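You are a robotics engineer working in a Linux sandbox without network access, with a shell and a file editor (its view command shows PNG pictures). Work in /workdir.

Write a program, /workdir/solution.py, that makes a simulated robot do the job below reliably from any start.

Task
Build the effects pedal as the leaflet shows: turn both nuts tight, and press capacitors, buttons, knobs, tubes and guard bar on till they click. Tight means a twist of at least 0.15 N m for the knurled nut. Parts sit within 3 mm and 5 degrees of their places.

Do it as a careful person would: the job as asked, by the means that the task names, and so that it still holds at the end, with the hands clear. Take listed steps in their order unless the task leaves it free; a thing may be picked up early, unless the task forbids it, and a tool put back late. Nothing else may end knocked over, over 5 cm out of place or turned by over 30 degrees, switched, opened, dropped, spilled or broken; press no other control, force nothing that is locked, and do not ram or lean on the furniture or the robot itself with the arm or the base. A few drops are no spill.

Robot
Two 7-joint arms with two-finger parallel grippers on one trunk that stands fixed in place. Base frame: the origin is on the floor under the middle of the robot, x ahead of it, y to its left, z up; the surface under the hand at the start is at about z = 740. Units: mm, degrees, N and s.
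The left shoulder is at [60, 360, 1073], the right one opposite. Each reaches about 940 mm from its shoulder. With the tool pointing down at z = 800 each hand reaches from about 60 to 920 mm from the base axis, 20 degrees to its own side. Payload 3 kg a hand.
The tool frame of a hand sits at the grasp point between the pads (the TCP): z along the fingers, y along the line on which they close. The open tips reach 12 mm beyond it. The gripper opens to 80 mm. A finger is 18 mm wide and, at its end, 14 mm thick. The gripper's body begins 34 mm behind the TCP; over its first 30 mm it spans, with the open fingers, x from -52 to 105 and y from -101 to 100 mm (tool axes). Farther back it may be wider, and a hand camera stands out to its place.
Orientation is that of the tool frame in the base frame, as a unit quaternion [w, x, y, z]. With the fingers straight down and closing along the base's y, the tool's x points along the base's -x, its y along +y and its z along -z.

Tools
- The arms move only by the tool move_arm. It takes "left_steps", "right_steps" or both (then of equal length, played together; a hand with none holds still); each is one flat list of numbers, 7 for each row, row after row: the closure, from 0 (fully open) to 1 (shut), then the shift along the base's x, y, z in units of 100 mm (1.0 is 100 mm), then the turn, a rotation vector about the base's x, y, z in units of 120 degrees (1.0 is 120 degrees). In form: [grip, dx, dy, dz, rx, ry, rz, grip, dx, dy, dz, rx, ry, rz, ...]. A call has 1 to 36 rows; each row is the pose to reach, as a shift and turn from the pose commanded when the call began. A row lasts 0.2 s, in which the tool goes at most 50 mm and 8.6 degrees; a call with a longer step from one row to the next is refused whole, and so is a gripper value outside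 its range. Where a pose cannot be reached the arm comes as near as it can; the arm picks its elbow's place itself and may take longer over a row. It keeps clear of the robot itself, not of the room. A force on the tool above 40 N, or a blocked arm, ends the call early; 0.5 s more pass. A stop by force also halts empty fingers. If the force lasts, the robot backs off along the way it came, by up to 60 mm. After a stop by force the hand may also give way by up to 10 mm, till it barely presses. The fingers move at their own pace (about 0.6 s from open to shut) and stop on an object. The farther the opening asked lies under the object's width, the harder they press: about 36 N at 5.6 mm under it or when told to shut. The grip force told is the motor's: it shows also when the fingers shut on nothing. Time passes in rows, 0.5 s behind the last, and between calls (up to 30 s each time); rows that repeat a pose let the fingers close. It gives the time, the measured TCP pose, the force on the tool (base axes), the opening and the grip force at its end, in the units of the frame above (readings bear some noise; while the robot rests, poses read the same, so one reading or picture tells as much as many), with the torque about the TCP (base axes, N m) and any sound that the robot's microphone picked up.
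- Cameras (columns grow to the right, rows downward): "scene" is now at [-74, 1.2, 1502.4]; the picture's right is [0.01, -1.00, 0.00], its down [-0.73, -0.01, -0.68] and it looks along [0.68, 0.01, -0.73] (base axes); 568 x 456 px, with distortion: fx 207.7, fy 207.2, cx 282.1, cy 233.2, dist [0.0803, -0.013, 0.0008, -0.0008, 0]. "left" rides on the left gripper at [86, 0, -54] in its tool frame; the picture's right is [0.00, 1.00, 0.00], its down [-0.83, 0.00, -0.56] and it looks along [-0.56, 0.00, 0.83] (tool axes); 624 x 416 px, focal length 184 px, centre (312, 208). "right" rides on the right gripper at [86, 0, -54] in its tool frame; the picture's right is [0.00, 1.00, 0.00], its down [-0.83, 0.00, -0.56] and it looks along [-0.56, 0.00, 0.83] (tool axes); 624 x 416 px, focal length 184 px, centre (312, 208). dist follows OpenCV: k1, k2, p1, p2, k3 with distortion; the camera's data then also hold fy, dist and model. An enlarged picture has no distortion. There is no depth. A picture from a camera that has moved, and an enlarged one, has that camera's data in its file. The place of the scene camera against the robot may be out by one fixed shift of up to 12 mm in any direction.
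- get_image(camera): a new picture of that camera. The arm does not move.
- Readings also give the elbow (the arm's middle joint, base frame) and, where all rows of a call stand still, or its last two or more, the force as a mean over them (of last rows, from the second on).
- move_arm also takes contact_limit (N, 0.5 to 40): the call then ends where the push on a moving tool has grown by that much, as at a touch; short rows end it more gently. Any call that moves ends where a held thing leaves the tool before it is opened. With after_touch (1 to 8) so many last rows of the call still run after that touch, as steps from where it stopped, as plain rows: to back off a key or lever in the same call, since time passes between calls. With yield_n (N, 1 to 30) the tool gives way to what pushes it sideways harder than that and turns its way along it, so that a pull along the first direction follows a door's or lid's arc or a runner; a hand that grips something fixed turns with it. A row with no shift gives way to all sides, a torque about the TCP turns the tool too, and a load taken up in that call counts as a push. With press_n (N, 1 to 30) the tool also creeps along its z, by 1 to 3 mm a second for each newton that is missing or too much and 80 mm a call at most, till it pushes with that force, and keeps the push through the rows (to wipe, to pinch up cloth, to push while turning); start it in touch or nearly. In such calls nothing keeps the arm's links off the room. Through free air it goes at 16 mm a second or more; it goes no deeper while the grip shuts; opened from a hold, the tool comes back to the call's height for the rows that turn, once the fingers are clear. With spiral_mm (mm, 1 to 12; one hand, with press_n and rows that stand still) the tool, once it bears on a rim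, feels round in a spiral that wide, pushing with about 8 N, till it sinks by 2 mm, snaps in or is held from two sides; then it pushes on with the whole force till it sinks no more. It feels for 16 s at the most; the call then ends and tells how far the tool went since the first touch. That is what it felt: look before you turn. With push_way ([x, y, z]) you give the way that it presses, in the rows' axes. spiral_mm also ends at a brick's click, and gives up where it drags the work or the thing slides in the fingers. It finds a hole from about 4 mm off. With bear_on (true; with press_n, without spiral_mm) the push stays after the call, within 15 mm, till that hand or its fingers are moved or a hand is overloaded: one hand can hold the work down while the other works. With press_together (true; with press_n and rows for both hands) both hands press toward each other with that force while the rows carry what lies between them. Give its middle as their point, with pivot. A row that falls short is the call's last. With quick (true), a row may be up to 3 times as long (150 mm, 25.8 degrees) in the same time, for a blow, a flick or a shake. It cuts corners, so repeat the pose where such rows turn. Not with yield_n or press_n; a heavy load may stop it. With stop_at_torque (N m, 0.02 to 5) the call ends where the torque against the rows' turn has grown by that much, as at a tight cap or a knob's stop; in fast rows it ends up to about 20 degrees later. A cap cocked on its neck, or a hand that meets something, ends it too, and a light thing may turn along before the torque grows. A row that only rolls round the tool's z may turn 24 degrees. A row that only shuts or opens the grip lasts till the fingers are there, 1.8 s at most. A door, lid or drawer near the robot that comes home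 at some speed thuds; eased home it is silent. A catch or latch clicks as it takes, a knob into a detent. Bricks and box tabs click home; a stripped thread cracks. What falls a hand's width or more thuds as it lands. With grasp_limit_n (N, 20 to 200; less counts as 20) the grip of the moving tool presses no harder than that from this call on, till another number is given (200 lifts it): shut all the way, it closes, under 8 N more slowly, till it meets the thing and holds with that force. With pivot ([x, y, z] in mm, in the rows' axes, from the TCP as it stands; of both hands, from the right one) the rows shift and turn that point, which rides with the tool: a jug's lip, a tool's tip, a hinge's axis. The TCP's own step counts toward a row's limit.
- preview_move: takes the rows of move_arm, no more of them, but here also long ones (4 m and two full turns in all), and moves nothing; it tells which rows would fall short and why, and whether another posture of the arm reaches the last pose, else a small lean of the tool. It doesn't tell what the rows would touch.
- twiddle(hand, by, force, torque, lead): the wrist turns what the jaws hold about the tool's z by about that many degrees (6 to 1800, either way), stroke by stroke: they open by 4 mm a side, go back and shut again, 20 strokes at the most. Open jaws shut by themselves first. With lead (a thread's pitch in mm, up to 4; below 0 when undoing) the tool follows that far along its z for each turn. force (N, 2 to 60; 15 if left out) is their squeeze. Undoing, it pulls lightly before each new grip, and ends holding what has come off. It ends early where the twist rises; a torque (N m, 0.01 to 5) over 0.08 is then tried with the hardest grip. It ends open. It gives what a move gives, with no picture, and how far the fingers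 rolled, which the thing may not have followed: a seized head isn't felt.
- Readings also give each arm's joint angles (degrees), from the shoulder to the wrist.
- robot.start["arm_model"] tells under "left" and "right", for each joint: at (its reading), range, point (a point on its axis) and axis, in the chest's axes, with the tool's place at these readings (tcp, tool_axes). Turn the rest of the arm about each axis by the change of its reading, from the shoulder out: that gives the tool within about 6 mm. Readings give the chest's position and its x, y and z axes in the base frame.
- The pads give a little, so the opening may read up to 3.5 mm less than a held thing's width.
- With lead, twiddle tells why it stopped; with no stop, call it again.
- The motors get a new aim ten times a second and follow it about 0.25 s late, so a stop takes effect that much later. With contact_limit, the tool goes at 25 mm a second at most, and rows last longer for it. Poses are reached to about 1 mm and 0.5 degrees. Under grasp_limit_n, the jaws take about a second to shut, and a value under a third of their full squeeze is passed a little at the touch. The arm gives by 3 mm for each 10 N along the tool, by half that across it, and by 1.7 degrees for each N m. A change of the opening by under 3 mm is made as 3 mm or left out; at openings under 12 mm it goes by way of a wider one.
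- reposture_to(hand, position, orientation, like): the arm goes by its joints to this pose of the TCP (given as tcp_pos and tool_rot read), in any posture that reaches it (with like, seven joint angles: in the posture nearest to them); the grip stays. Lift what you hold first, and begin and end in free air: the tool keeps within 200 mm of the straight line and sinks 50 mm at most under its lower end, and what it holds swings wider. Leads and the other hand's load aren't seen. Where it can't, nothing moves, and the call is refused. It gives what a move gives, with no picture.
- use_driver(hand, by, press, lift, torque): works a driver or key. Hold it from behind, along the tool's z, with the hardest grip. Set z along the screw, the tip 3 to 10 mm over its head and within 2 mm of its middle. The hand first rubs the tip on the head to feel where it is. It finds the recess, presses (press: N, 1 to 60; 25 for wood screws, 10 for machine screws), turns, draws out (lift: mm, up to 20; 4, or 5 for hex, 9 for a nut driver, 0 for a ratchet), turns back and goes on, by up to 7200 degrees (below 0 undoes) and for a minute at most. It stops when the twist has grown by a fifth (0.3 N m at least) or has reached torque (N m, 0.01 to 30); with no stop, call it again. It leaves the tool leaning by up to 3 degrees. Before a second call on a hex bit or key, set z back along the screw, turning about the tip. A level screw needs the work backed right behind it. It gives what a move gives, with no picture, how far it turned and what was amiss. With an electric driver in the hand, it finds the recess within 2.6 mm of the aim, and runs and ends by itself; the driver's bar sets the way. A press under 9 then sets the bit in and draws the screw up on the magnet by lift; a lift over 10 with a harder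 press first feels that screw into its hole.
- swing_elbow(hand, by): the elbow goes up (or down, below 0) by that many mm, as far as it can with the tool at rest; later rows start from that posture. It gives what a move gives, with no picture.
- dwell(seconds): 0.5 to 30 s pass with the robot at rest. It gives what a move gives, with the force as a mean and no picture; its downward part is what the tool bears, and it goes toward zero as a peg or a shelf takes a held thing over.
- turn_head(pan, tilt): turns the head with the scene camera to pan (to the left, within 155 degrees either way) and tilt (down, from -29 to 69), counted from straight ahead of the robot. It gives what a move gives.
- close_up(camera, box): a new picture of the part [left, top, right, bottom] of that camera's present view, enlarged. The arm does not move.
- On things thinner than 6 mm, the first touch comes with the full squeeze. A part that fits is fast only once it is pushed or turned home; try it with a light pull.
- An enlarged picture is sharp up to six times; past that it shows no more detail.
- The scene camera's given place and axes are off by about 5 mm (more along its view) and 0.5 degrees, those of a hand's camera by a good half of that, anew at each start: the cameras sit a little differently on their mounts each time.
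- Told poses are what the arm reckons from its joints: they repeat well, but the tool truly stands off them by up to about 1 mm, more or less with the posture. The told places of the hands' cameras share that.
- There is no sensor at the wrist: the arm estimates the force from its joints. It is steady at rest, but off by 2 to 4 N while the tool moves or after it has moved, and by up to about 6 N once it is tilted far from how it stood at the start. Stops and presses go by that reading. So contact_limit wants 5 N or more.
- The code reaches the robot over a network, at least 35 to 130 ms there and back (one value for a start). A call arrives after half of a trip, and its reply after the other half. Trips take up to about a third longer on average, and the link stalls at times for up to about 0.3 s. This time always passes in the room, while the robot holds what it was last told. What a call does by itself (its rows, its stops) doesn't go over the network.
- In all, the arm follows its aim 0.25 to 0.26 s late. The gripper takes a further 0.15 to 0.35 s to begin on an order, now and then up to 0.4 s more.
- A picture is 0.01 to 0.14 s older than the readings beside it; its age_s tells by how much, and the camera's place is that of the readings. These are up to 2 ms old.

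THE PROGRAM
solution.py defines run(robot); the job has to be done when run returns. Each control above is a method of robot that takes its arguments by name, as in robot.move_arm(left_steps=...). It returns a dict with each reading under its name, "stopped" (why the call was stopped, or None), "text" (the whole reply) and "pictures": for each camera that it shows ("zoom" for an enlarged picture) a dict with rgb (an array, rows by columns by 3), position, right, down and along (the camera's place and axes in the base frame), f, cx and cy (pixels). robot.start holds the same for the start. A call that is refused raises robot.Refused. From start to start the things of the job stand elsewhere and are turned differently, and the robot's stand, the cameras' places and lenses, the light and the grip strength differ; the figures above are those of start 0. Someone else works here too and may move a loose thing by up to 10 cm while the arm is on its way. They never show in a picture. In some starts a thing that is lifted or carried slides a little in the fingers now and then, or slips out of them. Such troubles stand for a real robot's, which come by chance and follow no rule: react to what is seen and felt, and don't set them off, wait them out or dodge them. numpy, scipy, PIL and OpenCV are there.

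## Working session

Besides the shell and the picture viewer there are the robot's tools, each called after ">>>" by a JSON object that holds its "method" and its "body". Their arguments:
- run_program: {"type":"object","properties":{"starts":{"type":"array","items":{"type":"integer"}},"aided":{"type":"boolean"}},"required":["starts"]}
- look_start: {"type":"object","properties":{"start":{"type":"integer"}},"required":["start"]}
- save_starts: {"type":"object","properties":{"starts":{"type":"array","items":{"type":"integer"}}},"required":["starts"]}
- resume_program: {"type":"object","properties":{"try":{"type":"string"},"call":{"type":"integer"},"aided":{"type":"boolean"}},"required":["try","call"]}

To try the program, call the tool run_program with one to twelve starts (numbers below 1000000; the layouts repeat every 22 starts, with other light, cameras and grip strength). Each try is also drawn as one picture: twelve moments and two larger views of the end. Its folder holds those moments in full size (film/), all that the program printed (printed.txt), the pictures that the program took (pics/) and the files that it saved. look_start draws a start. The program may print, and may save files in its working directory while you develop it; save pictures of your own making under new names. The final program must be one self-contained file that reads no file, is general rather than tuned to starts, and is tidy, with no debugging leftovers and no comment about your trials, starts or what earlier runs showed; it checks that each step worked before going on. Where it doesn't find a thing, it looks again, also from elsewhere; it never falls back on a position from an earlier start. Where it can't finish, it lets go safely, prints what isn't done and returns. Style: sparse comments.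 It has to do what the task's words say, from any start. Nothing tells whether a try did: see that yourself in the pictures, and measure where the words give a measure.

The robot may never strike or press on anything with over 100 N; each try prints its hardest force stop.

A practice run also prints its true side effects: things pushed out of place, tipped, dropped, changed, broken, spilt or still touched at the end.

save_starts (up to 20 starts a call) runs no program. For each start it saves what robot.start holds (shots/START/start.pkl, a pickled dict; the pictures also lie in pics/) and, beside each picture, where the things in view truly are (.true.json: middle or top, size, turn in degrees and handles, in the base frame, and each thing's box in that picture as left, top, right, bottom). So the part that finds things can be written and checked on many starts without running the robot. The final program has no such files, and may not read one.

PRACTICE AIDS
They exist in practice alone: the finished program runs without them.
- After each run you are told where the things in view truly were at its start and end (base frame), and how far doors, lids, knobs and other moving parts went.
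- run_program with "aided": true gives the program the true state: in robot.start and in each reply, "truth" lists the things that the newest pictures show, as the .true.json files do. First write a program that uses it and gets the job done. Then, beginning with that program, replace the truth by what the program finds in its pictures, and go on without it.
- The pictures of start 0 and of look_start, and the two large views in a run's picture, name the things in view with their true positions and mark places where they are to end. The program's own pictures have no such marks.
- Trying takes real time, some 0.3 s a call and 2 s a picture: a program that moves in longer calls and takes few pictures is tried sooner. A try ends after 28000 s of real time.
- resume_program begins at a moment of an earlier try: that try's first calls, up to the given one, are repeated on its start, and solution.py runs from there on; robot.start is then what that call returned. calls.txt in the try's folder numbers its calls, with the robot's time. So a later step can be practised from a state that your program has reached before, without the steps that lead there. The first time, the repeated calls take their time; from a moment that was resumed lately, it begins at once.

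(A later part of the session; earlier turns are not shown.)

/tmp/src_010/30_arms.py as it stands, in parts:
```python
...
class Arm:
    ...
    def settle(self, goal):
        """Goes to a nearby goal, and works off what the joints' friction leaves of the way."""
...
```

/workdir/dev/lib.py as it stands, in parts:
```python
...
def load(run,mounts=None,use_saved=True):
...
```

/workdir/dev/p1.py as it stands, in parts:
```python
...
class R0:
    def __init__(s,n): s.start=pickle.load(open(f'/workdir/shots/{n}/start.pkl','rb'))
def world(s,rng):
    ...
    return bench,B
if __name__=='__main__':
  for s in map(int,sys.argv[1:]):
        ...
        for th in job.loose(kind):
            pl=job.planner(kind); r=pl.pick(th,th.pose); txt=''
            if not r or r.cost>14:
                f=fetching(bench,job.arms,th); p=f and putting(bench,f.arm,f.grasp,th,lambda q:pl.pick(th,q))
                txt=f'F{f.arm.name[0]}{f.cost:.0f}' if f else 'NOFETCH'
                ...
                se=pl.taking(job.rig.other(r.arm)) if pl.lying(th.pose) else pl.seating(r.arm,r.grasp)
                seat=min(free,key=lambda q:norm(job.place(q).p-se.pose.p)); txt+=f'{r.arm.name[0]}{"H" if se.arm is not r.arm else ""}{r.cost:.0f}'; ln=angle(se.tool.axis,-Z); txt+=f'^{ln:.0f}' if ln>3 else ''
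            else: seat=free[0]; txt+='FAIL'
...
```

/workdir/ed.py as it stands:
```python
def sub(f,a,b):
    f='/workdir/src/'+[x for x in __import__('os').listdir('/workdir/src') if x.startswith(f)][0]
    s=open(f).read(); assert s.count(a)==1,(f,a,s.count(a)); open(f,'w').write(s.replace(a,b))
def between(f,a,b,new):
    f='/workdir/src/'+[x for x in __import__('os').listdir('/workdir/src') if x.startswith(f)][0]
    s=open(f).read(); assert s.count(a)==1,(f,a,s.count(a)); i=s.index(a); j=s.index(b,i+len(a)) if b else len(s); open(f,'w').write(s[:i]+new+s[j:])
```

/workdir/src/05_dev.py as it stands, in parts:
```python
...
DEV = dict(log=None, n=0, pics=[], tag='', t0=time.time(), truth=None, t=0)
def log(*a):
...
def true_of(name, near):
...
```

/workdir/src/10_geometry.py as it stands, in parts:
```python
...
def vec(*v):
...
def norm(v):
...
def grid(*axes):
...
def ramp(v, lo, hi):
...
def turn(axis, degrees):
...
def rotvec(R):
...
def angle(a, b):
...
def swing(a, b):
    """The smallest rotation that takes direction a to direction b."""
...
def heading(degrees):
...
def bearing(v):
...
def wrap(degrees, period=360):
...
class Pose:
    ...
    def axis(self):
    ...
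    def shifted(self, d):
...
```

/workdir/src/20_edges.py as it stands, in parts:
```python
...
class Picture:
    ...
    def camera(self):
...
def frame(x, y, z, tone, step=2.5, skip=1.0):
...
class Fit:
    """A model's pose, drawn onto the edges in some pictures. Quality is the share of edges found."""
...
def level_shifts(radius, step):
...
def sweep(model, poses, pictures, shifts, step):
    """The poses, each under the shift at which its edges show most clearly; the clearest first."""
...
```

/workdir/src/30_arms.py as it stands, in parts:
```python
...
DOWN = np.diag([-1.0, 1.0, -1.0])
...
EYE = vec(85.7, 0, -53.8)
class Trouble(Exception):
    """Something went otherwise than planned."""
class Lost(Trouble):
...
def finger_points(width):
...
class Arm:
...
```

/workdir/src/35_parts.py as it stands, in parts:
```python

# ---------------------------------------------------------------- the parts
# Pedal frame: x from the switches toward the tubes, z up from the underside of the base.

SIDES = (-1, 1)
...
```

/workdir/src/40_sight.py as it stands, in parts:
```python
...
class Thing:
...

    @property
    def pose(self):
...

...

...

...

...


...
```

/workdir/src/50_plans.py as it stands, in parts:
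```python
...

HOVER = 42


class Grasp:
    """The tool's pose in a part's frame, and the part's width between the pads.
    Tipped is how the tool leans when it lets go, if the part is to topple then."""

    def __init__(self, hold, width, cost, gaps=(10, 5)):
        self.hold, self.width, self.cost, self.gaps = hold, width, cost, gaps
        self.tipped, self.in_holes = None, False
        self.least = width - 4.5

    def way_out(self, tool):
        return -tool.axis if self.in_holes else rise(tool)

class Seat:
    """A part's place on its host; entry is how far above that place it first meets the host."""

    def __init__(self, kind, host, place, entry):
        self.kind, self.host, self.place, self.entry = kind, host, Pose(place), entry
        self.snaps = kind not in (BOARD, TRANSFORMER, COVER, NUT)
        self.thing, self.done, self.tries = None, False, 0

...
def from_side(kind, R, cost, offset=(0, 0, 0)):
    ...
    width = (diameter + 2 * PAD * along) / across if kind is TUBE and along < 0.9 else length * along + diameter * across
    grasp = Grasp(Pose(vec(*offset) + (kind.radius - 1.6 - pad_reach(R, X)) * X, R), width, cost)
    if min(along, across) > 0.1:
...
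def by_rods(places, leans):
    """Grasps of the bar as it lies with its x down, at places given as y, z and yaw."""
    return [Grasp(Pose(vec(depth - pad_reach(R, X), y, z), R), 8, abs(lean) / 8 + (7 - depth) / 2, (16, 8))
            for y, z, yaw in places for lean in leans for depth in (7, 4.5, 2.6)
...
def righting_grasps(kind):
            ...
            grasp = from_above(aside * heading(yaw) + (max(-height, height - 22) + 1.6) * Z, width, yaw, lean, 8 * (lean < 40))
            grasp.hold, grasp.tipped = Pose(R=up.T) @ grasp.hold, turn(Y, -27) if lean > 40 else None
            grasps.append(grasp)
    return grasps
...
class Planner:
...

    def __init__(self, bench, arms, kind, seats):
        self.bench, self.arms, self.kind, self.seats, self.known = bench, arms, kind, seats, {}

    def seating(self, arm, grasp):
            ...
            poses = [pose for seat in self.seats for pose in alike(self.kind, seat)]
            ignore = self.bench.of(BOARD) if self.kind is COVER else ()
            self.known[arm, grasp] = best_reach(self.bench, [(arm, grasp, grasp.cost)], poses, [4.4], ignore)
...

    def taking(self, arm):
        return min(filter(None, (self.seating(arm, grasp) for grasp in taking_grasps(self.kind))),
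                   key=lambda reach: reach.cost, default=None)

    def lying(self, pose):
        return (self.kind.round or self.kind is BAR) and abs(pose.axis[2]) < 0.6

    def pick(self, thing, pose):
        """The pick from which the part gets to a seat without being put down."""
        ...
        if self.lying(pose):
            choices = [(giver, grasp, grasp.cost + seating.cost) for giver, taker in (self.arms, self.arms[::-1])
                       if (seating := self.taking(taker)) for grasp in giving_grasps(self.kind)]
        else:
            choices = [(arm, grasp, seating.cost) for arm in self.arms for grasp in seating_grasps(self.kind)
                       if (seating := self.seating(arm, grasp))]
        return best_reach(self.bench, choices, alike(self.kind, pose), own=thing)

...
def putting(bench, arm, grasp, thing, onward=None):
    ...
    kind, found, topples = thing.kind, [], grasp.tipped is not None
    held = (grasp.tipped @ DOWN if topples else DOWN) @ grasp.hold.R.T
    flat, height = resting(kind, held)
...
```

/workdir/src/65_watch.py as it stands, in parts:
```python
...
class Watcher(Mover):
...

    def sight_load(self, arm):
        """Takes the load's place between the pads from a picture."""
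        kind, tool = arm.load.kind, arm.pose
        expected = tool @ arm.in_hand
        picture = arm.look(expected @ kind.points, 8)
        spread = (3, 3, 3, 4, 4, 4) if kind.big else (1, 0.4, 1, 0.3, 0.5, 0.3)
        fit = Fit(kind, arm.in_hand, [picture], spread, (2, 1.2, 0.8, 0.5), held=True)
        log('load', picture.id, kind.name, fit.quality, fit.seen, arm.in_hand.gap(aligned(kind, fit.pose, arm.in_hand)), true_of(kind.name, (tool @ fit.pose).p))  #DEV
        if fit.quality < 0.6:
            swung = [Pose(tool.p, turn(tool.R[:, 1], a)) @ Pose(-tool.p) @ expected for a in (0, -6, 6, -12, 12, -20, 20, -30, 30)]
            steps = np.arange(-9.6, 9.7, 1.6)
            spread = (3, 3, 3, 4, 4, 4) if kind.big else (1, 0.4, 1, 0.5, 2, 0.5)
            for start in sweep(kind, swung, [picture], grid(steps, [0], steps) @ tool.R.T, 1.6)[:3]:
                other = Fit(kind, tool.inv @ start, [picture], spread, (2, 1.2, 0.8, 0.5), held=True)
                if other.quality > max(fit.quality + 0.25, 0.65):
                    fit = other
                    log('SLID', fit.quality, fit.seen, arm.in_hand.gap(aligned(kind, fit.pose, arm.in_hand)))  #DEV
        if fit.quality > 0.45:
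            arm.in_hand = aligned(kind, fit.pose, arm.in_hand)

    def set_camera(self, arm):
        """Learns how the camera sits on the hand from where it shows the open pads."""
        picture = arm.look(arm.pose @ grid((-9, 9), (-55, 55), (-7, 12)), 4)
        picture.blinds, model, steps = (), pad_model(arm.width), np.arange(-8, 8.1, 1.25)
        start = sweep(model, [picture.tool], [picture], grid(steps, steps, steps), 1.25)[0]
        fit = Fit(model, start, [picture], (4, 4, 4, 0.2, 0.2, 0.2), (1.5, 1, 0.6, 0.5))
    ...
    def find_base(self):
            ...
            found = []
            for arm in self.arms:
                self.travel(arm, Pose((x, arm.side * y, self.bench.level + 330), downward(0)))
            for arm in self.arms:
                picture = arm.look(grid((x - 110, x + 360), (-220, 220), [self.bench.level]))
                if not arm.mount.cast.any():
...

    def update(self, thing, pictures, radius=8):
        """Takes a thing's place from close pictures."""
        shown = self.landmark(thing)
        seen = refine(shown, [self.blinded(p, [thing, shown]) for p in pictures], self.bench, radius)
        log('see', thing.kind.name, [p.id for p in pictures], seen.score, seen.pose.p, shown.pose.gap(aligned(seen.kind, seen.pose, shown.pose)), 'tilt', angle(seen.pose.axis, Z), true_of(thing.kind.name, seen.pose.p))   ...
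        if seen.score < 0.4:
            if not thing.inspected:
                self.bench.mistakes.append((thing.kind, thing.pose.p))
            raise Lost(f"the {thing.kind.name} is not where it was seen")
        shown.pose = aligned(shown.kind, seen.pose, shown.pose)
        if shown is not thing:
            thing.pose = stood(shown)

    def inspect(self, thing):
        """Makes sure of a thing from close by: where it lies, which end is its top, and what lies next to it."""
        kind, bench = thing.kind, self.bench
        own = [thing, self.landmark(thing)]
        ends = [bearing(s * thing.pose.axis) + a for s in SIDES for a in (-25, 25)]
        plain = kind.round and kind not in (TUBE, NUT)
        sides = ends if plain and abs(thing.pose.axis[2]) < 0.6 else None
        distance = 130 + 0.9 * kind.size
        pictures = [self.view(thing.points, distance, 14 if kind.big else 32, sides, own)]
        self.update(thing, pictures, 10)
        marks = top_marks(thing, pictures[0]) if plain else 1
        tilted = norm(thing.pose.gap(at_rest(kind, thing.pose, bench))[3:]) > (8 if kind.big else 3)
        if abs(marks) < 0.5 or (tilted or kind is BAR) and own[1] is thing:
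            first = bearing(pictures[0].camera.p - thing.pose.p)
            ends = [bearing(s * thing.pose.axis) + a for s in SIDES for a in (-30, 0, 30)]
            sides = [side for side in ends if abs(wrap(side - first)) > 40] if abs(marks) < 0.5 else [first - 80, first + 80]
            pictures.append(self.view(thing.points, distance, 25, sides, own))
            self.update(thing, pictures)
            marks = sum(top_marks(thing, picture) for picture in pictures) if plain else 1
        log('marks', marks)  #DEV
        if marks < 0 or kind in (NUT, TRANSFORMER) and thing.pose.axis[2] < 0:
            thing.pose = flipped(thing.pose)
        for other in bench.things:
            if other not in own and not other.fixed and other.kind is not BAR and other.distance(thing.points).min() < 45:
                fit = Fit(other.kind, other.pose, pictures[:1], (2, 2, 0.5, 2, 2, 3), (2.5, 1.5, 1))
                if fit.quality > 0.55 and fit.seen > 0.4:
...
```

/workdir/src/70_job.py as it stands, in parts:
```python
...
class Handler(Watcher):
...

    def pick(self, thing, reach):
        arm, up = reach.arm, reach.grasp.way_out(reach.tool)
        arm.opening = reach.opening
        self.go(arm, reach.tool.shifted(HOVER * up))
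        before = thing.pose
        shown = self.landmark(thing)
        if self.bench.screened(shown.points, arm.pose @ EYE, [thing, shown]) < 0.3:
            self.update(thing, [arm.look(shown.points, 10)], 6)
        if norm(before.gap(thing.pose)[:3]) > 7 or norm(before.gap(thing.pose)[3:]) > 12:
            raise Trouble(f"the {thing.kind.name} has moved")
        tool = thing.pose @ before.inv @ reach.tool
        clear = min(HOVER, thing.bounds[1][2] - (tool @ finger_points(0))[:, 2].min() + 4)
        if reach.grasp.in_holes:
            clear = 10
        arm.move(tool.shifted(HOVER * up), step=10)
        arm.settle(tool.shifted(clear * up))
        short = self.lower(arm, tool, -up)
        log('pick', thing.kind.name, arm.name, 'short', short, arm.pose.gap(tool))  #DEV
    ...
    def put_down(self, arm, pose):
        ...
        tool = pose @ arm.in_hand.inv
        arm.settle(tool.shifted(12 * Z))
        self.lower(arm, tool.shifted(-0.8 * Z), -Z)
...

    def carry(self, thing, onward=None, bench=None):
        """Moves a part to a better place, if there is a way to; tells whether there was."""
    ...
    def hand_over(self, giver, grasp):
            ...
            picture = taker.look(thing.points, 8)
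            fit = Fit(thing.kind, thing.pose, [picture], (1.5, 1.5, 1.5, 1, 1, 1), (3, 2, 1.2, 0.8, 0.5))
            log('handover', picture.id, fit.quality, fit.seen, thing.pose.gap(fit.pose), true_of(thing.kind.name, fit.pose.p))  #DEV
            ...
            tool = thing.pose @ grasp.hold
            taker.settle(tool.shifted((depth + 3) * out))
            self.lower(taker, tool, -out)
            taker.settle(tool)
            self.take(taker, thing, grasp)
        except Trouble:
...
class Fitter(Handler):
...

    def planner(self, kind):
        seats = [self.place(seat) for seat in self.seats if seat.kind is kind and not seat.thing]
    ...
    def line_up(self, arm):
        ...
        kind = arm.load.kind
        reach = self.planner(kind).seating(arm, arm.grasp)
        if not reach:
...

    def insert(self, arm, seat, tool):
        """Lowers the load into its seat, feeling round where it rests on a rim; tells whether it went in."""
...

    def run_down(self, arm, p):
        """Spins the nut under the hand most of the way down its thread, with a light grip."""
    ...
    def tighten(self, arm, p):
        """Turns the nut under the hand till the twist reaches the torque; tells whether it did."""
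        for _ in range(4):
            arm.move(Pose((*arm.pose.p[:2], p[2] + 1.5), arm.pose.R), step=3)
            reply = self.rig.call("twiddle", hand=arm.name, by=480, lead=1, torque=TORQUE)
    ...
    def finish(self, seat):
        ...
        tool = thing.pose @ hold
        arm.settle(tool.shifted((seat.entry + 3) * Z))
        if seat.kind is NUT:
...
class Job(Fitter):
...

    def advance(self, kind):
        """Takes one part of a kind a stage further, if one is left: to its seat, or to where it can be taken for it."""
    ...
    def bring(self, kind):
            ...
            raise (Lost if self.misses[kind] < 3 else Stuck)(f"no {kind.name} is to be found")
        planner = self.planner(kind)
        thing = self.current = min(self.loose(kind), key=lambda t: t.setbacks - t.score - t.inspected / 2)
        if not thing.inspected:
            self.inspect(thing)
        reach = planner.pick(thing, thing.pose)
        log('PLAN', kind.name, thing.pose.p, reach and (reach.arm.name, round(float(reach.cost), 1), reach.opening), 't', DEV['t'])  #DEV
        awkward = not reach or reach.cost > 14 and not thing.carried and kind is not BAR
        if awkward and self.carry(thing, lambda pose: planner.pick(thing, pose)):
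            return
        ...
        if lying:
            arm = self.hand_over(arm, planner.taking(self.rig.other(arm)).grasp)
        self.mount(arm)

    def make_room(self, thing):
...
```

View /tmp/a.png

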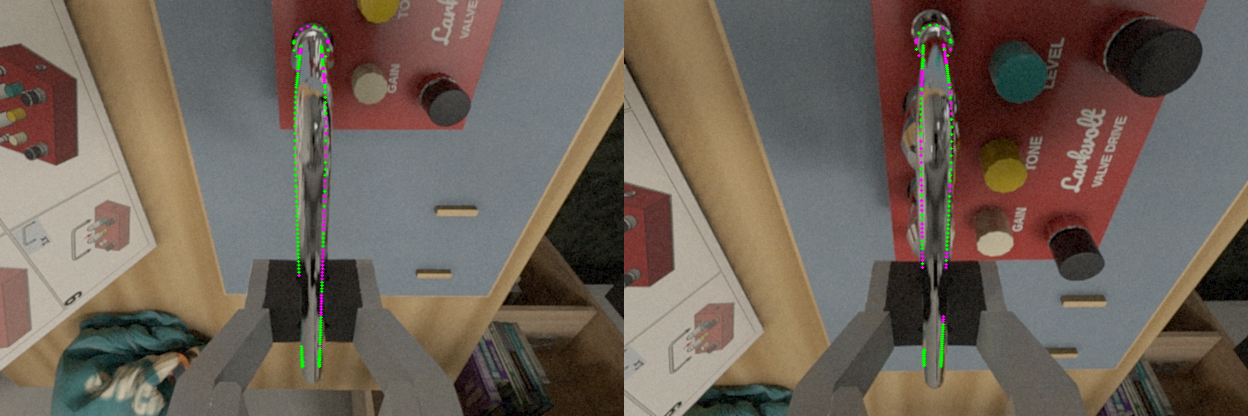

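```bash
cd /workdir; cat > /tmp/e5.py <<'E'
import sys; sys.path.insert(0,'/workdir')
from ed import *
between('65','    def sight_load(self, arm):','    def set_camera','''    def sight_load(self, arm):
        """Takes the load's place between the pads from a picture; it may have slid down or swung."""
        kind, tool = arm.load.kind, arm.pose
        if kind is BAR and abs(arm.in_hand.R[0, 1]) > 0.9 and abs(arm.in_hand.R[2, 2]) > 0.6:
            return  # seen end-on, it tells nothing
        model, expected = kind.untoned if kind.size < 75 else kind, tool @ arm.in_hand
        picture = arm.look(expected @ kind.points, 8)

        def fitted(pose, swivel):
            spread = (3, 3, 3, 4, 4, 4) if kind.big else (1, 0.4, 1, 0.3, swivel, 0.3)
            return Fit(model, tool.inv @ pose, [picture], spread, (2, 1.2, 0.8, 0.5), held=True)

        fit = fitted(expected, 0.5)
        log('load', picture.id, kind.name, fit.quality, fit.seen, arm.in_hand.gap(aligned(kind, fit.pose, arm.in_hand)), true_of(kind.name, (tool @ fit.pose).p))  #DEV
        if fit.quality < 0.75:
            swung = [Pose(tool.p, turn(tool.R[:, 1], a)) @ Pose(-tool.p) @ expected for a in (0, -6, 6, -12, 12, -20, 20, -30, 30)]
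            slides = grid(np.arange(0, 10, 1.2), (-1.5, 0, 1.5)) @ vec(-rise(tool), np.cross(rise(tool), tool.R[:, 1]))
            slid = max((fitted(pose, 2) for pose in sweep(model, swung, [picture], slides, 1.6)[:3]), key=lambda f: f.quality)
            if slid.quality > max(fit.quality + 0.2, 0.7):
                fit = slid
                log('SLID', fit.quality, fit.seen, arm.in_hand.gap(aligned(kind, fit.pose, arm.in_hand)), true_of(kind.name, (tool @ fit.pose).p))  #DEV
        if fit.quality > 0.55:
            arm.in_hand = aligned(kind, fit.pose, arm.in_hand)

''')
between('65','    def update(self, thing','        log(\'marks\'','''    def update(self, thing, pictures, radius=8):
        """Takes a thing's place from close pictures; tells whether they show it."""
        shown = self.landmark(thing)
        pictures = [self.blinded(picture, [thing, shown]) for picture in pictures]
        seen = refine(shown, pictures, self.bench, radius)
        log('see', thing.kind.name, [p.id for p in pictures], seen.score, seen.pose.p, shown.pose.gap(aligned(seen.kind, seen.pose, shown.pose)), 'tilt', angle(seen.pose.axis, Z), true_of(thing.kind.name, seen.pose.p))  #DEV
        rivals = (BUTTON, CREAM_KNOB) if thing.kind is NUT and not thing.inspected else ()
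        if seen.score < FAINT or any(refine(Thing(kind, seen.pose), pictures, self.bench).score > max(seen.score, 0.68)
                                     for kind in rivals):
            return False
        shown.pose = aligned(shown.kind, seen.pose, shown.pose)
        if shown is not thing:
            thing.pose = stood(shown)
        return True

    def inspect(self, thing):
        """Makes sure of a thing from close by: where it lies, which end is its top, and what lies next to it."""
        kind, bench = thing.kind, self.bench
        own = [thing, self.landmark(thing)]
        ends = [bearing(s * thing.pose.axis) + a for s in SIDES for a in (-25, 25)]
        plain = kind.round and kind not in (TUBE, NUT)
        sides = ends if plain and abs(thing.pose.axis[2]) < 0.6 else None
        distance, thing.inspected = 130 + 0.9 * kind.size, False
        pictures = [self.view(thing.points, distance, 14 if kind.big else 32, sides, own)]
        found = self.update(thing, pictures, 10)
        marks = top_marks(thing, pictures[0]) if plain else 1
        tilted = not lies_flat(thing, bench, 8 if kind.big else 3)
        if found and (abs(marks) < 0.5 or (tilted or kind is BAR) and own[1] is thing):
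            first = bearing(pictures[0].camera.p - thing.pose.p)
            ends = [bearing(s * thing.pose.axis) + a for s in SIDES for a in (-30, 0, 30)]
            sides = [side for side in ends if abs(wrap(side - first)) > 40] if abs(marks) < 0.5 else [first - 80, first + 80]
            pictures.append(self.view(thing.points, distance, 25, sides, own))
            found = self.update(thing, pictures)
            marks = sum(top_marks(thing, picture) for picture in pictures) if plain else 1
        if not found:
            bench.mistakes.append((kind, thing.pose.p))
            raise Lost(f"the {kind.name} is not where it was seen")
''')
between('70','    def pick(self, thing, reach):','        short = self.lower','''    def pick(self, thing, reach):
        arm, up = reach.arm, reach.grasp.way_out(reach.tool)
        arm.opening = reach.opening
        self.go(arm, reach.tool.shifted(HOVER * up))
        before, shown = thing.pose, self.landmark(thing)
        hidden_share = self.bench.screened(shown.points, arm.pose @ EYE, [thing, shown])
        there = hidden_share > 0.3 or self.update(thing, [arm.look(shown.points, 10)], 6)
        if not there or norm(before.gap(thing.pose)[:3]) > 7 or norm(before.gap(thing.pose)[3:]) > 12:
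            if thing.setbacks < 2:
                raise Trouble(f"the {thing.kind.name} seems to have moved")
            thing.pose = before
        tool = thing.pose @ before.inv @ reach.tool
        clear = min(HOVER - 5, thing.bounds[1][2] - (tool @ finger_points(0))[:, 2].min() + 4)
        arm.move(tool.shifted(HOVER * up), step=10)
        arm.approach(tool.shifted((10 if reach.grasp.in_holes else clear) * up), -up)
''')
sub('70','arm.settle(tool.shifted(12 * Z))','arm.approach(tool.shifted(12 * Z))')
sub('70','''            taker.settle(tool.shifted((depth + 3) * out))
            self.lower(taker, tool, -out)
            taker.settle(tool)
''','''            taker.approach(tool.shifted((depth + 3) * out), -out)
            self.lower(taker, tool, -out)
            taker.move(tool)
''')
sub('70','arm.settle(tool.shifted((seat.entry + 3) * Z))','arm.approach(tool.shifted((seat.entry + 3) * Z))')
sub('70','fit = Fit(thing.kind, thing.pose, [picture], (1.5','fit = Fit(thing.kind.untoned, thing.pose, [picture], (1.5')
between('70','    def planner(self, kind):','    @property','''    def planner(self, thing):
        seats = [self.place(seat) for seat in self.seats if seat.kind is thing.kind and not seat.thing]
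        return Planner(self.bench, self.arms, thing, seats)

''')
sub('70','reach = self.planner(kind).seating(arm, arm.grasp)','reach = self.planner(arm.load).seating(arm, arm.grasp)')
sub('70','''        planner = self.planner(kind)
        thing = self.current = min(self.loose(kind), key=lambda t: t.setbacks - t.score - t.inspected / 2)
''','''        thing = self.current = min(self.loose(kind), key=lambda t: t.setbacks - t.score - t.inspected / 2 - 3 * self.on_pedal(t))
        planner = self.planner(thing)
''')
sub('70','''    def advance(self, kind):''','''    def on_pedal(self, thing):
        return bool((abs(self.base.pose.inv @ thing.pose.p)[:2] < BASE.deck.hi[:2]).all())

    def advance(self, kind):''')
sub('70','planner.pick(thing, thing.pose)','planner.pick(thing.pose)')
sub('70','lambda pose: planner.pick(thing, pose)','planner.pick')
sub('50','''    def __init__(self, bench, arms, kind, seats):
        self.bench, self.arms, self.kind, self.seats, self.known = bench, arms, kind, seats, {}
''','''    def __init__(self, bench, arms, thing, seats):
        self.bench, self.arms, self.thing, self.seats = bench, arms, thing, seats
        self.kind, self.known = thing.kind, {}
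''')
sub('50','ignore = self.bench.of(BOARD) if self.kind is COVER else ()','ignore = [self.thing] + self.bench.of(BOARD) * (self.kind is COVER)')
sub('50','def pick(self, thing, pose):','def pick(self, pose):')
sub('50','alike(self.kind, pose), own=thing)','alike(self.kind, pose), own=self.thing)')
between('70','    def insert(self, arm, seat, tool):','    def run_down','''    def enter(self, arm, seat, tool):
        """Lowers the load into its seat. Where it lands on a rim, lifts it and tries the likeliest place that is left."""
        places, height = level_shifts(4, 0.25), seat.entry + 1.5
        odds = np.exp(-(places ** 2).sum(1) / (2 * 1.3 ** 2))
        catch = ramp(np.linalg.norm(places[:, None] - places, axis=2), 1.0, 0.4)
        for _ in range(14):
            aim = tool.shifted(places[(catch @ odds).argmax()])
            arm.approach(aim.shifted(height * Z))
            self.rig.heard = ""
            self.lower(arm, aim.shifted(-3 * Z), -Z)
            miss = arm.pose.p - tool.p
            log('lower', seat.kind.name, miss, self.clicked, 'aim', (aim.p - tool.p)[:2])  #DEV
            if self.clicked or miss[2] < seat.play:
                return miss[2] > -2.7 or self.clicked
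            odds *= 1 - 0.9 * catch[np.linalg.norm((places - miss)[:, :2], axis=1).argmin()]
            height = min(miss[2], seat.entry) + 1.5
            arm.move(arm.pose.shifted(4 * Z), step=4)
        return False

    def insert(self, arm, seat, tool):
        """Takes the load into its seat, and presses it home if it is to click; tells whether it went in."""
        if not self.enter(arm, seat, tool):
            return False
        for force in (12, 20, 30):
            if seat.snaps and not self.clicked and arm.pose.p[2] > tool.p[2] - 3:
                arm.push(force)
                log('pressed', force, arm.pose.p - tool.p, self.clicked)  #DEV
        return self.clicked or arm.pose.p[2] > tool.p[2] - 4

    def seat_load(self, arm):
        """Brings the load into a seat and lets go of it; gives that seat."""
        thing = arm.load
        for _ in range(2):
            seat, attitude = self.line_up(arm)
            try:
                inserted = self.insert(arm, seat, self.place(seat) @ attitude @ arm.in_hand.inv)
            except Lost as slip:
                thing.pose = (self.place(seat) @ attitude).shifted(0.6 * seat.entry * Z)
                self.bench.things.append(thing)
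                raise Trouble(str(slip)) from slip
            if inserted:
                self.let_go(arm, 10 if thing.kind is NUT else 4.4)
                thing.pose, thing.fixed, seat.thing = self.place(seat) @ attitude, True, thing
                return seat
            log('RETRY')  #DEV
            arm.move(arm.pose.shifted((seat.entry + 10) * Z), step=6)
        raise Trouble(f"the {thing.kind.name} does not go into its place")

''')
sub('70','''        for _ in range(4):
            arm.move(Pose((*arm.pose.p[:2], p[2] + 1.5)''','''        for _ in range(6):
            arm.move(Pose((*arm.pose.p[:2], p[2] + 1.5)''')
sub('50','''    """A part's place on its host; entry is how far above that place it first meets the host."""''','''    """A part's place on its host. It first meets the host at entry above that place, and is past every rim at play."""''')
sub('50','''        self.snaps = kind not in (BOARD, TRANSFORMER, COVER, NUT)
''','''        self.snaps, self.play = kind not in (BOARD, TRANSFORMER, COVER, NUT), {NUT: 8.5, BAR: 3.8}.get(kind, 2.7)
''')
E
python /tmp/e5.py; sed -i 's/pl=job.planner(kind); r=pl.pick(th,th.pose)/pl=job.planner(th); r=pl.pick(th.pose)/; s/lambda q:pl.pick(th,q)/pl.pick/; s/r=pl.pick(th,th.pose)/r=pl.pick(th.pose)/' dev/p1.py; ls shots; cd dev; (python p1.py 0 1 2 3 4 5 6 7 8 9 10 > /tmp/o1 & python p1.py 11 12 13 14 15 16 17 18 19 20 21 > /tmp/o2; wait); cat /tmp/o1 /tmp/o2
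```

```text
0
1
10
11
12
13
14
15
16
17
18
19
2
20
21
3
4
5
6
7
8
9
0 [655 -60] 8s cir:l1 tra:l4 cap:Fl2rH1 cap:Fl0lH1 cov:l2 nut:r2 nut:r2 but:r0 but:r0 cre:r0 yel:r1 tea:Fr3lH1 tub:lH2 tub:Fr6rH0 gua:r1
1 [605  40] 11s cir:l1 tra:l4 cap:rH0 cap:lH4 cov:l1 nut:r2 nut:l2 but:Fl3rH1 but:r0 cre:l1 yel:r1 tea:r2^10 tub:Fl6FAIL tub:Fr5lH1 gua:r1
2 [605 -60] 10s cir:l1 tra:r4 cap:Fr4lH1 cap:Fl1lH1 cov:l2 nut:r2 nut:r2 but:r0 but:r1 cre:r0 yel:r0 tea:r1 tub:Fr1lH0 tub:Fr6lH1 gua:r1
3 [605  40] 7s cir:l1 tra:r4 cap:rH1 cap:rH1 cov:l3 nut:r2 nut:l3 but:r0 but:r1 cre:Fr3rH1 yel:r0 tea:r2^10 tub:Fr1lH0 tub:rH3 gua:r1
4 [605 -60] 4s cir:l1 tra:r4 cap:rH1 cap:lH3 cov:l1 nut:r2 nut:r2 but:r0 but:r1^10 cre:r0 yel:l2^10 tea:r0 tub:rH0 tub:rH2 gua:r1
5 [705 -10] 7s cir:l2 tra:r4 cap:lH0 cap:lH3 cov:l4 nut:l2 nut:r2 but:Fr7l0 but:r0 cre:r0 yel:r3^20 tea:NOFETCHFAIL tub:lH2 tub:rH2 gua:r1
6 [655 -10] 9s cir:l1 tra:l4 cap:Fl2rH0 cap:Fl1rH1 cov:l3 nut:l2 nut:r4 but:l1 but:r1 cre:r0 yel:Fr3rH0 tea:l1 tub:lH3 tub:Fr3rH1 gua:r1
7 [655 -10] 8s cir:l1 tra:r5 cap:Fr1rH0 cap:lH1 cov:l1 nut:r2 nut:r2 but:l0 but:r0 cre:Fr3rH0 yel:Fr2rH0 tea:l1 tub:Fr4lH0 tub:rH3 gua:r1
8 [605  40] 12s cir:l1 tra:l4 cap:r1 cap:Fl2rH1 cov:l3 nut:r2 nut:l2 but:r0 but:r1 cre:r1 yel:r0 tea:l0 tub:Fr5rH0 tub:Fr5rH0 gua:r1
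9 [455 -10] 9s cir:l5^20 tra:l4 cap:lH1 cap:lH1 cov:r5 nut:r2 nut:r2 but:r2^10 but:r0 cre:r1 yel:l0 tea:r0 tub:Fr5lH0 tub:Fr5lH0 gua:r1
10 [755  90] 6s cir:l2^10 tra:l4 cap:rH2 cap:NOFETCHFAIL cov:l6^8 nut:r2 nut:l2 but:r0 but:l0 cre:NOFETCHFAIL yel:r5^30 tea:Fr3rH1 tub:rH2 tub:rH7^10 gua:r6^30
11 [705 -60] 10s cir:r2 tra:r6 cap:rH2 cap:Fr0lH0 cov:l4^8 nut:r2 nut:r2 but:l2^10 but:r0 cre:r1 yel:r3^20 tea:r3^20 tub:Fr7lH0 tub:Fl5lH1 gua:r1
12 [755 -10] 5s cir:l3^20 tra:r4 cap:NOFETCHFAIL cap:Fr0rH5^10 cov:l7^8 nut:l2 nut:r2 but:l3^20 but:r2 cre:r2^10 yel:r1^10 tea:l2^10 tub:rH6^20 tub:rH5^20 gua:r3^10
13 [755 -10] 11s cir:l3^20 tra:r4 cap:Fl0lH3 cap:rH5^10 cov:l7^16 nut:Fr5r2 nut:Fr7l2 but:l0 but:r0 cre:Fr3lH2^10 yel:r1^10 tea:r0 tub:Fr6FAIL tub:NOFETCHFAIL gua:r3^10
14 [605 -10] 5s cir:l1 tra:l4 cap:lH2 cap:Fr3rH0 cov:l3 nut:l2 nut:r2 but:r0 but:r1 cre:r2^10 yel:r0 tea:l0 tub:rH1 tub:rH1 gua:r1
15 [705 -10] 6s cir:l2 tra:r4 cap:Fr3lH1 cap:Fr6rH1 cov:l2 nut:l2 nut:r2 but:l2^10 but:r0 cre:r3 yel:r0 tea:r1 tub:rH2 tub:lH2 gua:r1
16 [705  40] 8s cir:l1 tra:l4 cap:rH4 cap:Fr4lH1 cov:l1 nut:r2 nut:l2 but:l0 but:NOFETCHFAIL cre:r2^10 yel:r2^10 tea:r0 tub:rH1 tub:Fr2lH1 gua:r2^10
17 [705  40] 13s cir:l1 tra:l9^30 cap:lH1 cap:Fr0rH1 cov:l1 nut:r3 nut:Fr3l2 but:NOFETCHFAIL but:r1 cre:r2^10 yel:r0 tea:r0 tub:Fr4rH0 tub:Fr4rH0 gua:r2^10
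18 [755 -10] 6s cir:l3^20 tra:l4 cap:Fr1lH3 cap:rH4^10 cov:l6^8 nut:r2 nut:r2 but:r2^10 but:r0 cre:r2^10 yel:r2^10 tea:r6^10 tub:Fl1lH3^10 tub:rH4^10 gua:r3^10
19 [705  90] 6s cir:l1 tra:r4 cap:lH5 cap:Fl0rH1 cov:l1 nut:r2 nut:l5 but:l0 but:r7^20 cre:r8^10 yel:r2^10 tea:r2^10 tub:Fr1rH1 tub:rH1 gua:r4^20
20 [655  90] 7s cir:l1 tra:l7^30 cap:Fr6FAIL cap:Fr1rH1 cov:l4 nut:r2 nut:Fr2l2 but:l0 but:l2 cre:r4 yel:l0 tea:l2^10 tub:rH1 tub:lH2 gua:r2
21 [655 -60] 6s cir:l1 tra:l5 cap:rH2 cap:Fr2lH1 cov:l2 nut:r2 nut:r2 but:l0 but:r0 cre:r1 yel:r0 tea:r1 tub:Fr1rH0 tub:rH2 gua:r1
```

```bash
cd /workdir/dev; cat > p3.py <<'E'
from p1 import *
def upto(s,kind,n=0):
    job=Job(R0(s)); job.bench,B=world(s,None); job.base=job.bench.of(BASE)[0]
    for q in job.seats:
        if q.kind is kind:
            if n==0: break
            n-=1
        th=job.loose(q.kind)[0]; th.pose=job.place(q); q.thing=th; th.fixed=True
    return job
def desc(r): return r and (r.arm.name,round(float(r.cost),1),'lean',round(angle(r.tool.axis,-Z)),r.tool.p.round())
if __name__=='__main__':
  for s,kind in ((1,TUBE),(13,TUBE),(20,CAPACITOR),(10,CAPACITOR),(12,CAPACITOR)):
    job=upto(s,kind); bench=job.bench
    for th in job.loose(kind):
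        f=fetching(bench,job.arms,th); print(s,kind.name,th.pose.p,'tilt',round(angle(th.pose.axis,Z)),'fetch',desc(f),f and f.grasp.hold.R.round(2).tolist())
        if f: print('    put anywhere',desc(putting(bench,f.arm,f.grasp,th)),'onward',desc(putting(bench,f.arm,f.grasp,th,job.planner(th).pick)))
    for q in job.seats:
        if q.kind is kind:
            pl=Planner(bench,job.arms,th,[job.place(q)]); print('   seat',job.place(q).p,[desc(pl.taking(a)) for a in job.arms])
E
python p3.py
```

```text
1 tube [511.  81. 759.] tilt 90 fetch ('left', 5.9, 'lean', 12, array([510.,  80., 763.])) [[0.21, 0.0, 0.98], [-0.25, -0.97, 0.05], [0.94, -0.26, -0.2]]
    put anywhere None onward None
1 tube [ 741. -114.  759.] tilt 90 fetch ('right', 4.5, 'lean', 0, array([ 740., -113.,  762.])) [[0.0, 0.0, 1.0], [0.26, -0.97, 0.0], [0.97, 0.26, 0.0]]
    put anywhere ('right', 0.5, 'lean', 0, array([474., -16., 763.])) onward ('right', 0.6, 'lean', 0, array([475., -61., 763.]))
   seat [645.   16.  809.4] [('left', 0.3, 'lean', 0, array([645.,  16., 822.])), ('right', 0.1, 'lean', 0, array([645.,  16., 822.]))]
   seat [645.   64.  809.4] [('left', 0.1, 'lean', 0, array([645.,  64., 822.])), ('right', 0.4, 'lean', 0, array([645.,  64., 822.]))]
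13 tube [ 785. -124.  759.] tilt 90 fetch ('right', 6.4, 'lean', 12, array([ 784., -125.,  763.])) [[0.21, 0.0, 0.98], [0.49, -0.87, -0.1], [0.85, 0.5, -0.18]]
    put anywhere None onward None
13 tube [862. -57. 759.] tilt 90 fetch None None
   seat [795.  -34.  809.4] [('left', 3.6, 'lean', 20, array([795., -34., 823.])), ('right', 2.0, 'lean', 10, array([795., -34., 823.]))]
   seat [795.   14.  809.4] [('left', 2.7, 'lean', 20, array([795.,  14., 823.])), ('right', 2.8, 'lean', 20, array([795.,  14., 823.]))]
20 capacitor [ 781. -134.  756.] tilt 90 fetch ('right', 6.2, 'lean', 12, array([ 781., -134.,  763.])) [[0.21, 0.0, 0.98], [-0.49, 0.87, 0.1], [-0.85, -0.5, 0.18]]
    put anywhere None onward None
20 capacitor [689. -28. 756.] tilt 90 fetch ('right', 1.2, 'lean', 0, array([689., -28., 763.])) [[0.0, 0.0, 1.0], [-1.0, -0.0, 0.0], [0.0, -1.0, 0.0]]
    put anywhere ('right', 0.1, 'lean', 0, array([555., -25., 763.])) onward ('right', 0.7, 'lean', 0, array([555., -25., 763.]))
   seat [695.   37.  779.4] [('left', 0.1, 'lean', 0, array([695.,  37., 792.])), ('right', 0.3, 'lean', 0, array([695.,  37., 792.]))]
   seat [695.  143.  779.4] [('left', 0.4, 'lean', 0, array([695., 143., 792.])), ('right', 11.0, 'lean', 20, array([695., 143., 793.]))]
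10 capacitor [658.  90. 756.] tilt 90 fetch ('left', 0.4, 'lean', 0, array([658.,  90., 763.])) [[0.0, 0.0, 1.0], [0.0, 1.0, 0.0], [-1.0, 0.0, 0.0]]
    put anywhere ('left', 0.4, 'lean', 0, array([640.,  20., 763.])) onward ('left', 1.4, 'lean', 0, array([640.,  20., 763.]))
10 capacitor [892. -90. 756.] tilt 90 fetch None None
   seat [795.   37.  779.4] [('left', 8.3, 'lean', 20, array([795.,  37., 793.])), None]
   seat [795.  143.  779.4] [('left', 0.4, 'lean', 0, array([795., 143., 792.])), None]
12 capacitor [ 870. -260.  756.] tilt 90 fetch None None
12 capacitor [ 662. -117.  756.] tilt 90 fetch ('right', 0.1, 'lean', 0, array([ 662., -117.,  763.])) [[0.0, 0.0, 1.0], [0.0, -1.0, 0.0], [1.0, 0.0, 0.0]]
    put anywhere ('right', 0.2, 'lean', 0, array([625.,  -5., 763.])) onward ('right', 2.6, 'lean', 0, array([625.,  -5., 763.]))
   seat [795.  -63.  779.4] [None, ('right', 2.4, 'lean', 0, array([795., -63., 792.]))]
   seat [795.   43.  779.4] [('left', 3.8, 'lean', 10, array([795.,  43., 793.])), None]
```

```bash
cd /workdir; cat > /tmp/e6.py <<'E'
import sys; sys.path.insert(0,'/workdir')
from ed import *
between('50','class Grasp:','    def way_out','''class Grasp:
    """The tool's pose in a part's frame, the part's width between the pads, and which way is up in that frame.
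    Tipped is how the tool leans when it lets go, if the part is to topple then."""

    def __init__(self, hold, width, cost, gaps=(10, 5), up=Z):
        self.hold, self.width, self.cost, self.gaps, self.up = hold, width, cost, gaps, up
        self.tipped, self.in_holes = None, False
        self.least = width - 4.5

''')
sub('50','pad_reach(R, X)) * X, R), width, cost)','pad_reach(R, X)) * X, R), width, cost, up=-X)')
sub('50','(7 - depth) / 2, (16, 8))','(7 - depth) / 2, (16, 8), -X)')
sub('50','''            grasp.hold, grasp.tipped = Pose(R=up.T) @ grasp.hold, turn(Y, -27) if lean > 40 else None
''','''            grasp.hold, grasp.up = Pose(R=up.T) @ grasp.hold, up[2]
            grasp.tipped = turn(Y, -27) if lean > 40 else None
''')
sub('50','held = (grasp.tipped @ DOWN if topples else DOWN) @ grasp.hold.R.T','held = grasp.tipped @ DOWN @ grasp.hold.R.T if topples else swing(grasp.up, Z)')
between('50','    def taking(self, arm):','    def lying','''    def taking(self, arm):
        """The best grasp in which to take the part from the other hand, and its cost.
        Where none gets it to a seat, it can still be stood on the mat and picked anew."""
        detour = np.inf if self.kind in (TUBE, BAR) else AWKWARD
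        return min(((grasp, reach.cost if (reach := self.seating(arm, grasp)) else detour + grasp.cost)
                    for grasp in taking_grasps(self.kind)), key=lambda option: option[1])

''')
sub('50','''            choices = [(giver, grasp, grasp.cost + seating.cost) for giver, taker in (self.arms, self.arms[::-1])
                       if (seating := self.taking(taker)) for grasp in giving_grasps(self.kind)]
''','''            choices = [(giver, grasp, grasp.cost + self.taking(taker)[1])
                       for giver, taker in (self.arms, self.arms[::-1]) for grasp in giving_grasps(self.kind)]
''')
sub('50','HOVER = 42\n','HOVER = 42\nAWKWARD = 14\n')
sub('70','reach.cost > 14 and','reach.cost > AWKWARD and')
sub('70','''            arm = self.hand_over(arm, planner.taking(self.rig.other(arm)).grasp)
        self.mount(arm)
''','''            arm = self.hand_over(arm, planner.taking(self.rig.other(arm))[0])
        if planner.seating(arm, arm.grasp):
            self.mount(arm)
        else:
            self.set_aside(arm, planner.pick)
''')
between('70','''        for arm in self.arms:
            if arm.load:
                spot = putting''','\n\n# ------','''        for arm in self.arms:
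            if arm.load:
                self.set_aside(arm)
''')
sub('70','''    def carry(self, thing''','''    def set_aside(self, arm, onward=None):
        """Puts the load down on a free spot, or else back where it came from."""
        spot = putting(self.bench, arm, arm.grasp, arm.load, onward)
        if not spot and not arm.origin:
            raise Trouble(f"there is no place for the {arm.load.kind.name}")
        if not spot and arm.load.kind is BAR:
            arm.origin = min(alike(BAR, arm.origin), key=lambda pose: arm.strain(pose @ arm.in_hand.inv))
        self.put_down(arm, spot.pose if spot else arm.origin)

    def carry(self, thing''')
E
python /tmp/e6.py; cat > dev/p4.py <<'E'
from p1 import *
import lib
OUT=[]
def _log(*a):
    if a[0] in('TROUBLE','BUG'): OUT.append('!!'+str(a[1]))
for m in (lib,sys.modules['p1'],sys.modules[__name__]): m.log=_log
class Fake(Job):
    def set_up(s): pass
    def inspect(s,t):
        if t.kind.round and t.pose.axis[2]<-.9 and t.kind is NUT: t.pose=flipped(t.pose)
        t.inspected=True
    def survey(s,k): pass
    def free_hands(s):
        for a in s.arms:
            if a.load: s.set_aside(a)
    def pick(s,t,r):
        a=r.arm; a.load,a.grasp,a.in_hand,a.origin=t,r.grasp,r.grasp.hold.inv,r.pose; s.bench.things.remove(t); OUT.append(f'{t.kind.name[:3]}:{a.name[0]}{r.cost:.0f}')
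    def put_down(s,a,pose):
        t,a.load=a.load,None; t.pose=at_rest(t.kind,pose,s.bench) if a.grasp.tipped is not None else pose; s.bench.things.append(t); t.inspected=False; OUT[-1]+='>'+'T'*(a.grasp.tipped is not None)
    def hand_over(s,g,grasp):
        a=s.rig.other(g); a.load,a.grasp,a.in_hand,a.origin,g.load=g.load,grasp,grasp.hold.inv,None,None; OUT[-1]+='H'; return a
    def mount(s,a):
        r=s.planner(a.load).seating(a,a.grasp); t,a.load=a.load,None
        seat=min((q for q in s.seats if q.kind is t.kind and not q.thing),key=lambda q:norm(s.place(q).p-r.pose.p))
        t.pose,t.fixed,seat.thing,seat.done=r.pose,True,t,True; s.bench.things.append(t); ln=angle(r.tool.axis,-Z); OUT[-1]+=(f'^{ln:.0f}' if ln>3 else '')+'.'
lib.dump_bench=lambda j:0
def play(s,change=None):
    OUT.clear(); t0=time.time(); job=Fake(R0(s)); job.bench,B=world(s,None); job.base=job.bench.of(BASE)[0]
    if change: change(job)
    try: job.work()
    except Stuck as e: OUT.append('STUCK '+str(e))
    o=[]
    for x in OUT:
        if not o or o[-1]!=x or not x.startswith('!!'): o.append(x)
    return B,time.time()-t0,o,job
if __name__=='__main__':
  for s in map(int,sys.argv[1:]):
    B,t,o,_=play(s); print(s,B[:2].astype(int),'%.0fs'%t,*o,flush=True)
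E
cd dev; (python p4.py 0 1 2 3 4 5 6 7 8 9 10 > /tmp/o1 2>&1 & python p4.py 11 12 13 14 15 16 17 18 19 20 21 > /tmp/o2 2>&1; wait); cat /tmp/o1 /tmp/o2 | cut -c1-400
```

```text
0 [655 -60] 14s cir:l1. tra:l4. cap:l2> cap:l0> cap:r1H. cap:r3H. cov:l2. nut:r2. nut:r2. but:r0. but:r0. cre:r0. yel:r1. tea:r3> tea:l1H. tub:l2H. tub:r6> tub:r0H. gua:r1.
1 [605  40] 28s cir:l1. tra:l4. cap:r0H. cap:l4H. cov:l1. nut:r2. nut:l2. but:l3> but:r0. but:r1H. cre:l1. yel:r1. tea:r2^10. tub:l6> tub:r5> tub:r1H. tub:l0H. gua:r1.
2 [605 -60] 26s cir:l1. tra:r4. cap:r4> cap:l1> cap:l1H. cap:l1H. cov:l2. nut:r2. nut:r2. but:r0. but:r1. cre:r0. yel:r0. tea:r1. tub:r1> tub:r6> tub:l0H. tub:r1H. gua:r1.
3 [605  40] 14s cir:l1. tra:r4. cap:r1H. cap:r1H. cov:l3. nut:r2. nut:l3. but:r0. but:r1. cre:r3> cre:r1H. yel:r0. tea:r2^10. tub:r1> tub:r3H. tub:l0H. gua:r1.
4 [605 -60] 12s cir:l1. tra:r4. cap:r1H. cap:l3H. cov:l1. nut:r2. nut:r2. but:r0. but:r1^10. cre:r0. yel:l2^10. tea:r0. tub:r0H. tub:r2H. gua:r1.
5 [705 -10] 18s tea:l5> cir:l2. tra:r4. cap:l0H. cap:l3H. cov:l4. nut:l2. nut:r2. but:r7> but:r0. but:l0. cre:r0. yel:r3^20. tea:r1. tub:l2H. tub:r2H. gua:r1.
6 [655 -10] 18s cir:l1. tra:l4. cap:l2> cap:l1> cap:r0H. cap:l1H. cov:l3. nut:l2. nut:r4. but:l1. but:r1. cre:r0. yel:r3> yel:r0H. tea:l1. tub:l3H. tub:r3> tub:r1H. gua:r1.
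7 [655 -10] 15s cir:l1. tra:r5. cap:r1> cap:l1H. cap:r0H. cov:l1. nut:r2. nut:r2. but:l0. but:r0. cre:r3> cre:r0H. yel:r2> yel:r0H. tea:l1. tub:r4> tub:r3H. tub:l0H. gua:r1.
8 [605  40] 27s cir:l1. tra:l4. cap:r1. cap:l2> cap:r1H. cov:l3. nut:r2. nut:l2. but:r0. but:r1. cre:r1. yel:r0. tea:l0. tub:r5> tub:r5> tub:r0H. tub:r0H. gua:r1.
9 [455 -10] 20s cir:l5^20. tra:l4. cap:l1H. cap:l1H. cov:r5. nut:r2. nut:r2. but:r2^10. but:r0. cre:r1. yel:l0. tea:r0. tub:r5> tub:r5> tub:l0H. tub:l0H. gua:r1.
10 [755  90] 13s cre:l6> cir:l2^10. tra:l4. cap:r2H. gua:r3>T cap:r12> cap:r9H^20. cov:l6^8. nut:r2. nut:l2. but:r0. but:l0. cre:l1. yel:r4^20. tea:r3> tea:r1H. tub:r2H. tub:r7H^10. gua:r8H.
11 [705 -60] 30s cir:r2. tra:r6. cap:r2H. cap:r0> cap:l0H. cov:l4^8. nut:r2. nut:r2. but:l2^10. but:r0. cre:r1. yel:r3^20. tea:r3^20. tub:r7> tub:l5> tub:l1H. tub:l0H. gua:r1.
12 [755 -10] 10s cir:l3^20. tra:r4. gua:r3>T cap:r6H^10. cap:l4H. cov:l7^8. nut:l2. nut:r2. but:l3^20. but:r0. cre:r2^10. yel:r1^10. tea:l2^10. tub:r6H^20. tub:r5H^20. gua:l4H^10.
13 [755 -10] 27s tub:r12> cir:l3^20. tra:r4. cap:l0> cap:l3H. cap:r6H^10. cov:l7^16. nut:r5> nut:r7> nut:r2. nut:r2. but:l0. but:r0. cre:r3> cre:r1H. yel:r1^10. tea:r0. tub:r6> tub:l3> tub:l3H^10. tub:l3H^20. gua:r3^10.
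14 [605 -10] 12s cir:l1. tra:l4. cap:l2H. cap:r3> cap:r0H. cov:l3. nut:l2. nut:r2. but:r0. but:r1. cre:r2^10. yel:r0. tea:l0. tub:r1H. tub:r1H. gua:r1.
15 [705 -10] 15s cir:l2. tra:r4. cap:r3> cap:r6> cap:l1H. cap:l3H. cov:l2. nut:l2. nut:r2. but:l2^10. but:r0. cre:r3. yel:r0. tea:r1. tub:r2H. tub:l2H. gua:r1.
16 [705  40] 17s but:l5> cir:l1. tra:l4. cap:r4H. cap:r4> cap:l3H. cov:l1. nut:r2. nut:l2. but:l0. but:l0. cre:r2^10. yel:r2^10. tea:r0. tub:r1H. tub:r2> tub:l1H. gua:r2^10.
17 [705  40] 23s but:r4> cir:l1. tra:l9^30. cap:l1H. cap:r0> cap:r1H. cov:l1. nut:r3. nut:r3> nut:l2. but:r0. but:r1. cre:r2^10. yel:r0. tea:r0. tub:r4> tub:r4> tub:r0H. tub:r2H. gua:r2^10.
18 [755 -10] 14s cir:l3^20. tra:l4. cap:r1> cap:r4H^10. cap:l3H. cov:l6^8. nut:r2. nut:r2. but:r2^10. but:r0. cre:r2^10. yel:r2^10. tea:r6^10. tub:l1> tub:r4H^20. tub:l3H^10. gua:r3^10.
19 [705  90] 13s cir:l1. tra:r4. cap:l5H. cap:l0> cap:r1H. cov:l1. nut:r2. nut:l5. but:l0. but:r7^20. cre:r8^10. yel:r2^10. tea:r2^10. tub:r1> tub:r1H. tub:r1H. gua:r4^20.
20 [655  90] 18s cir:l1. tra:l7^30. cap:r6> cap:r1> cap:r0H. cap:r1H. cov:l4. nut:r2. nut:r2> nut:l2. but:l0. but:l2. cre:r4. yel:l0. tea:l2^10. tub:r1H. tub:l2H. gua:r2.
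21 [655 -60] 13s cir:l1. tra:l5. cap:r2H. cap:r2> cap:l1H. cov:l2. nut:r2. nut:r2. but:l0. but:r0. cre:r1. yel:r0. tea:r1. tub:r1> tub:r1H. tub:r2H. gua:r1.
```

```bash
cd /workdir; cat build.py; cat > dev/scan.py <<'E'
_enter = Fitter.enter
def enter(self, arm, seat, tool):
    if seat.snaps or seat.kind is NUT:
        rng = np.random.default_rng(DEV['n'])
        top, low = {NUT: 12.5, TUBE: 15}.get(seat.kind, seat.entry), {NUT: 8.5, BAR: 3.3, CAPACITOR: 2.2}.get(seat.kind, 3.5)
        n, r = {CAPACITOR: (22, 1.5), NUT: (12, 1.7), BUTTON: (12, 1.7), BAR: (12, 3)}.get(seat.kind, (7, 2.2))
        log('SCANSTART', seat.kind.name, arm.name, tool.p, rotvec(tool.R), bearing(tool.R[:, 0]))
        for k in range(n):
            aim = tool.shifted(r * np.sqrt((k + 0.3) / n) * heading(137.5 * k))
            arm.approach(aim.shifted((top + 1.5) * Z), stages=(2, 0))
            a = arm.pose.p - aim.p
            arm.move(aim.shifted(low * Z), step=3, contact_limit=7)
            log('SCAN', seat.kind.name, *(arm.pose.p - tool.p), 'low', low, 'aim', *(aim.p - tool.p)[:2], 'before', *a[:2], 'F', *arm.force)
            arm.move(Pose((*arm.pose.p[:2], tool.p[2] + top + 6), arm.pose.R), step=5)
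    return _enter(self, arm, seat, tool)
Fitter.enter = enter
E
python build.py dev/scan.py; python -c "import solution"
```

```text
import sys,glob,re
final='--final' in sys.argv
extra=[a for a in sys.argv[1:] if a.endswith('.py')]
out=''
for f in sorted(glob.glob('/workdir/src/*.py')):
    if final and 'dev' in f: continue
    out+=open(f).read()
for f in extra: out+='\n'+open(f).read()
if final: out=''.join(l for l in out.splitlines(True) if '#DEV' not in l)
else: out+="\nDEV['live']=True\n"
compile(out,'solution.py','exec')
open('/workdir/solution.py','w').write(out); print(len(out.splitlines()),'lines')
2476 lines
```

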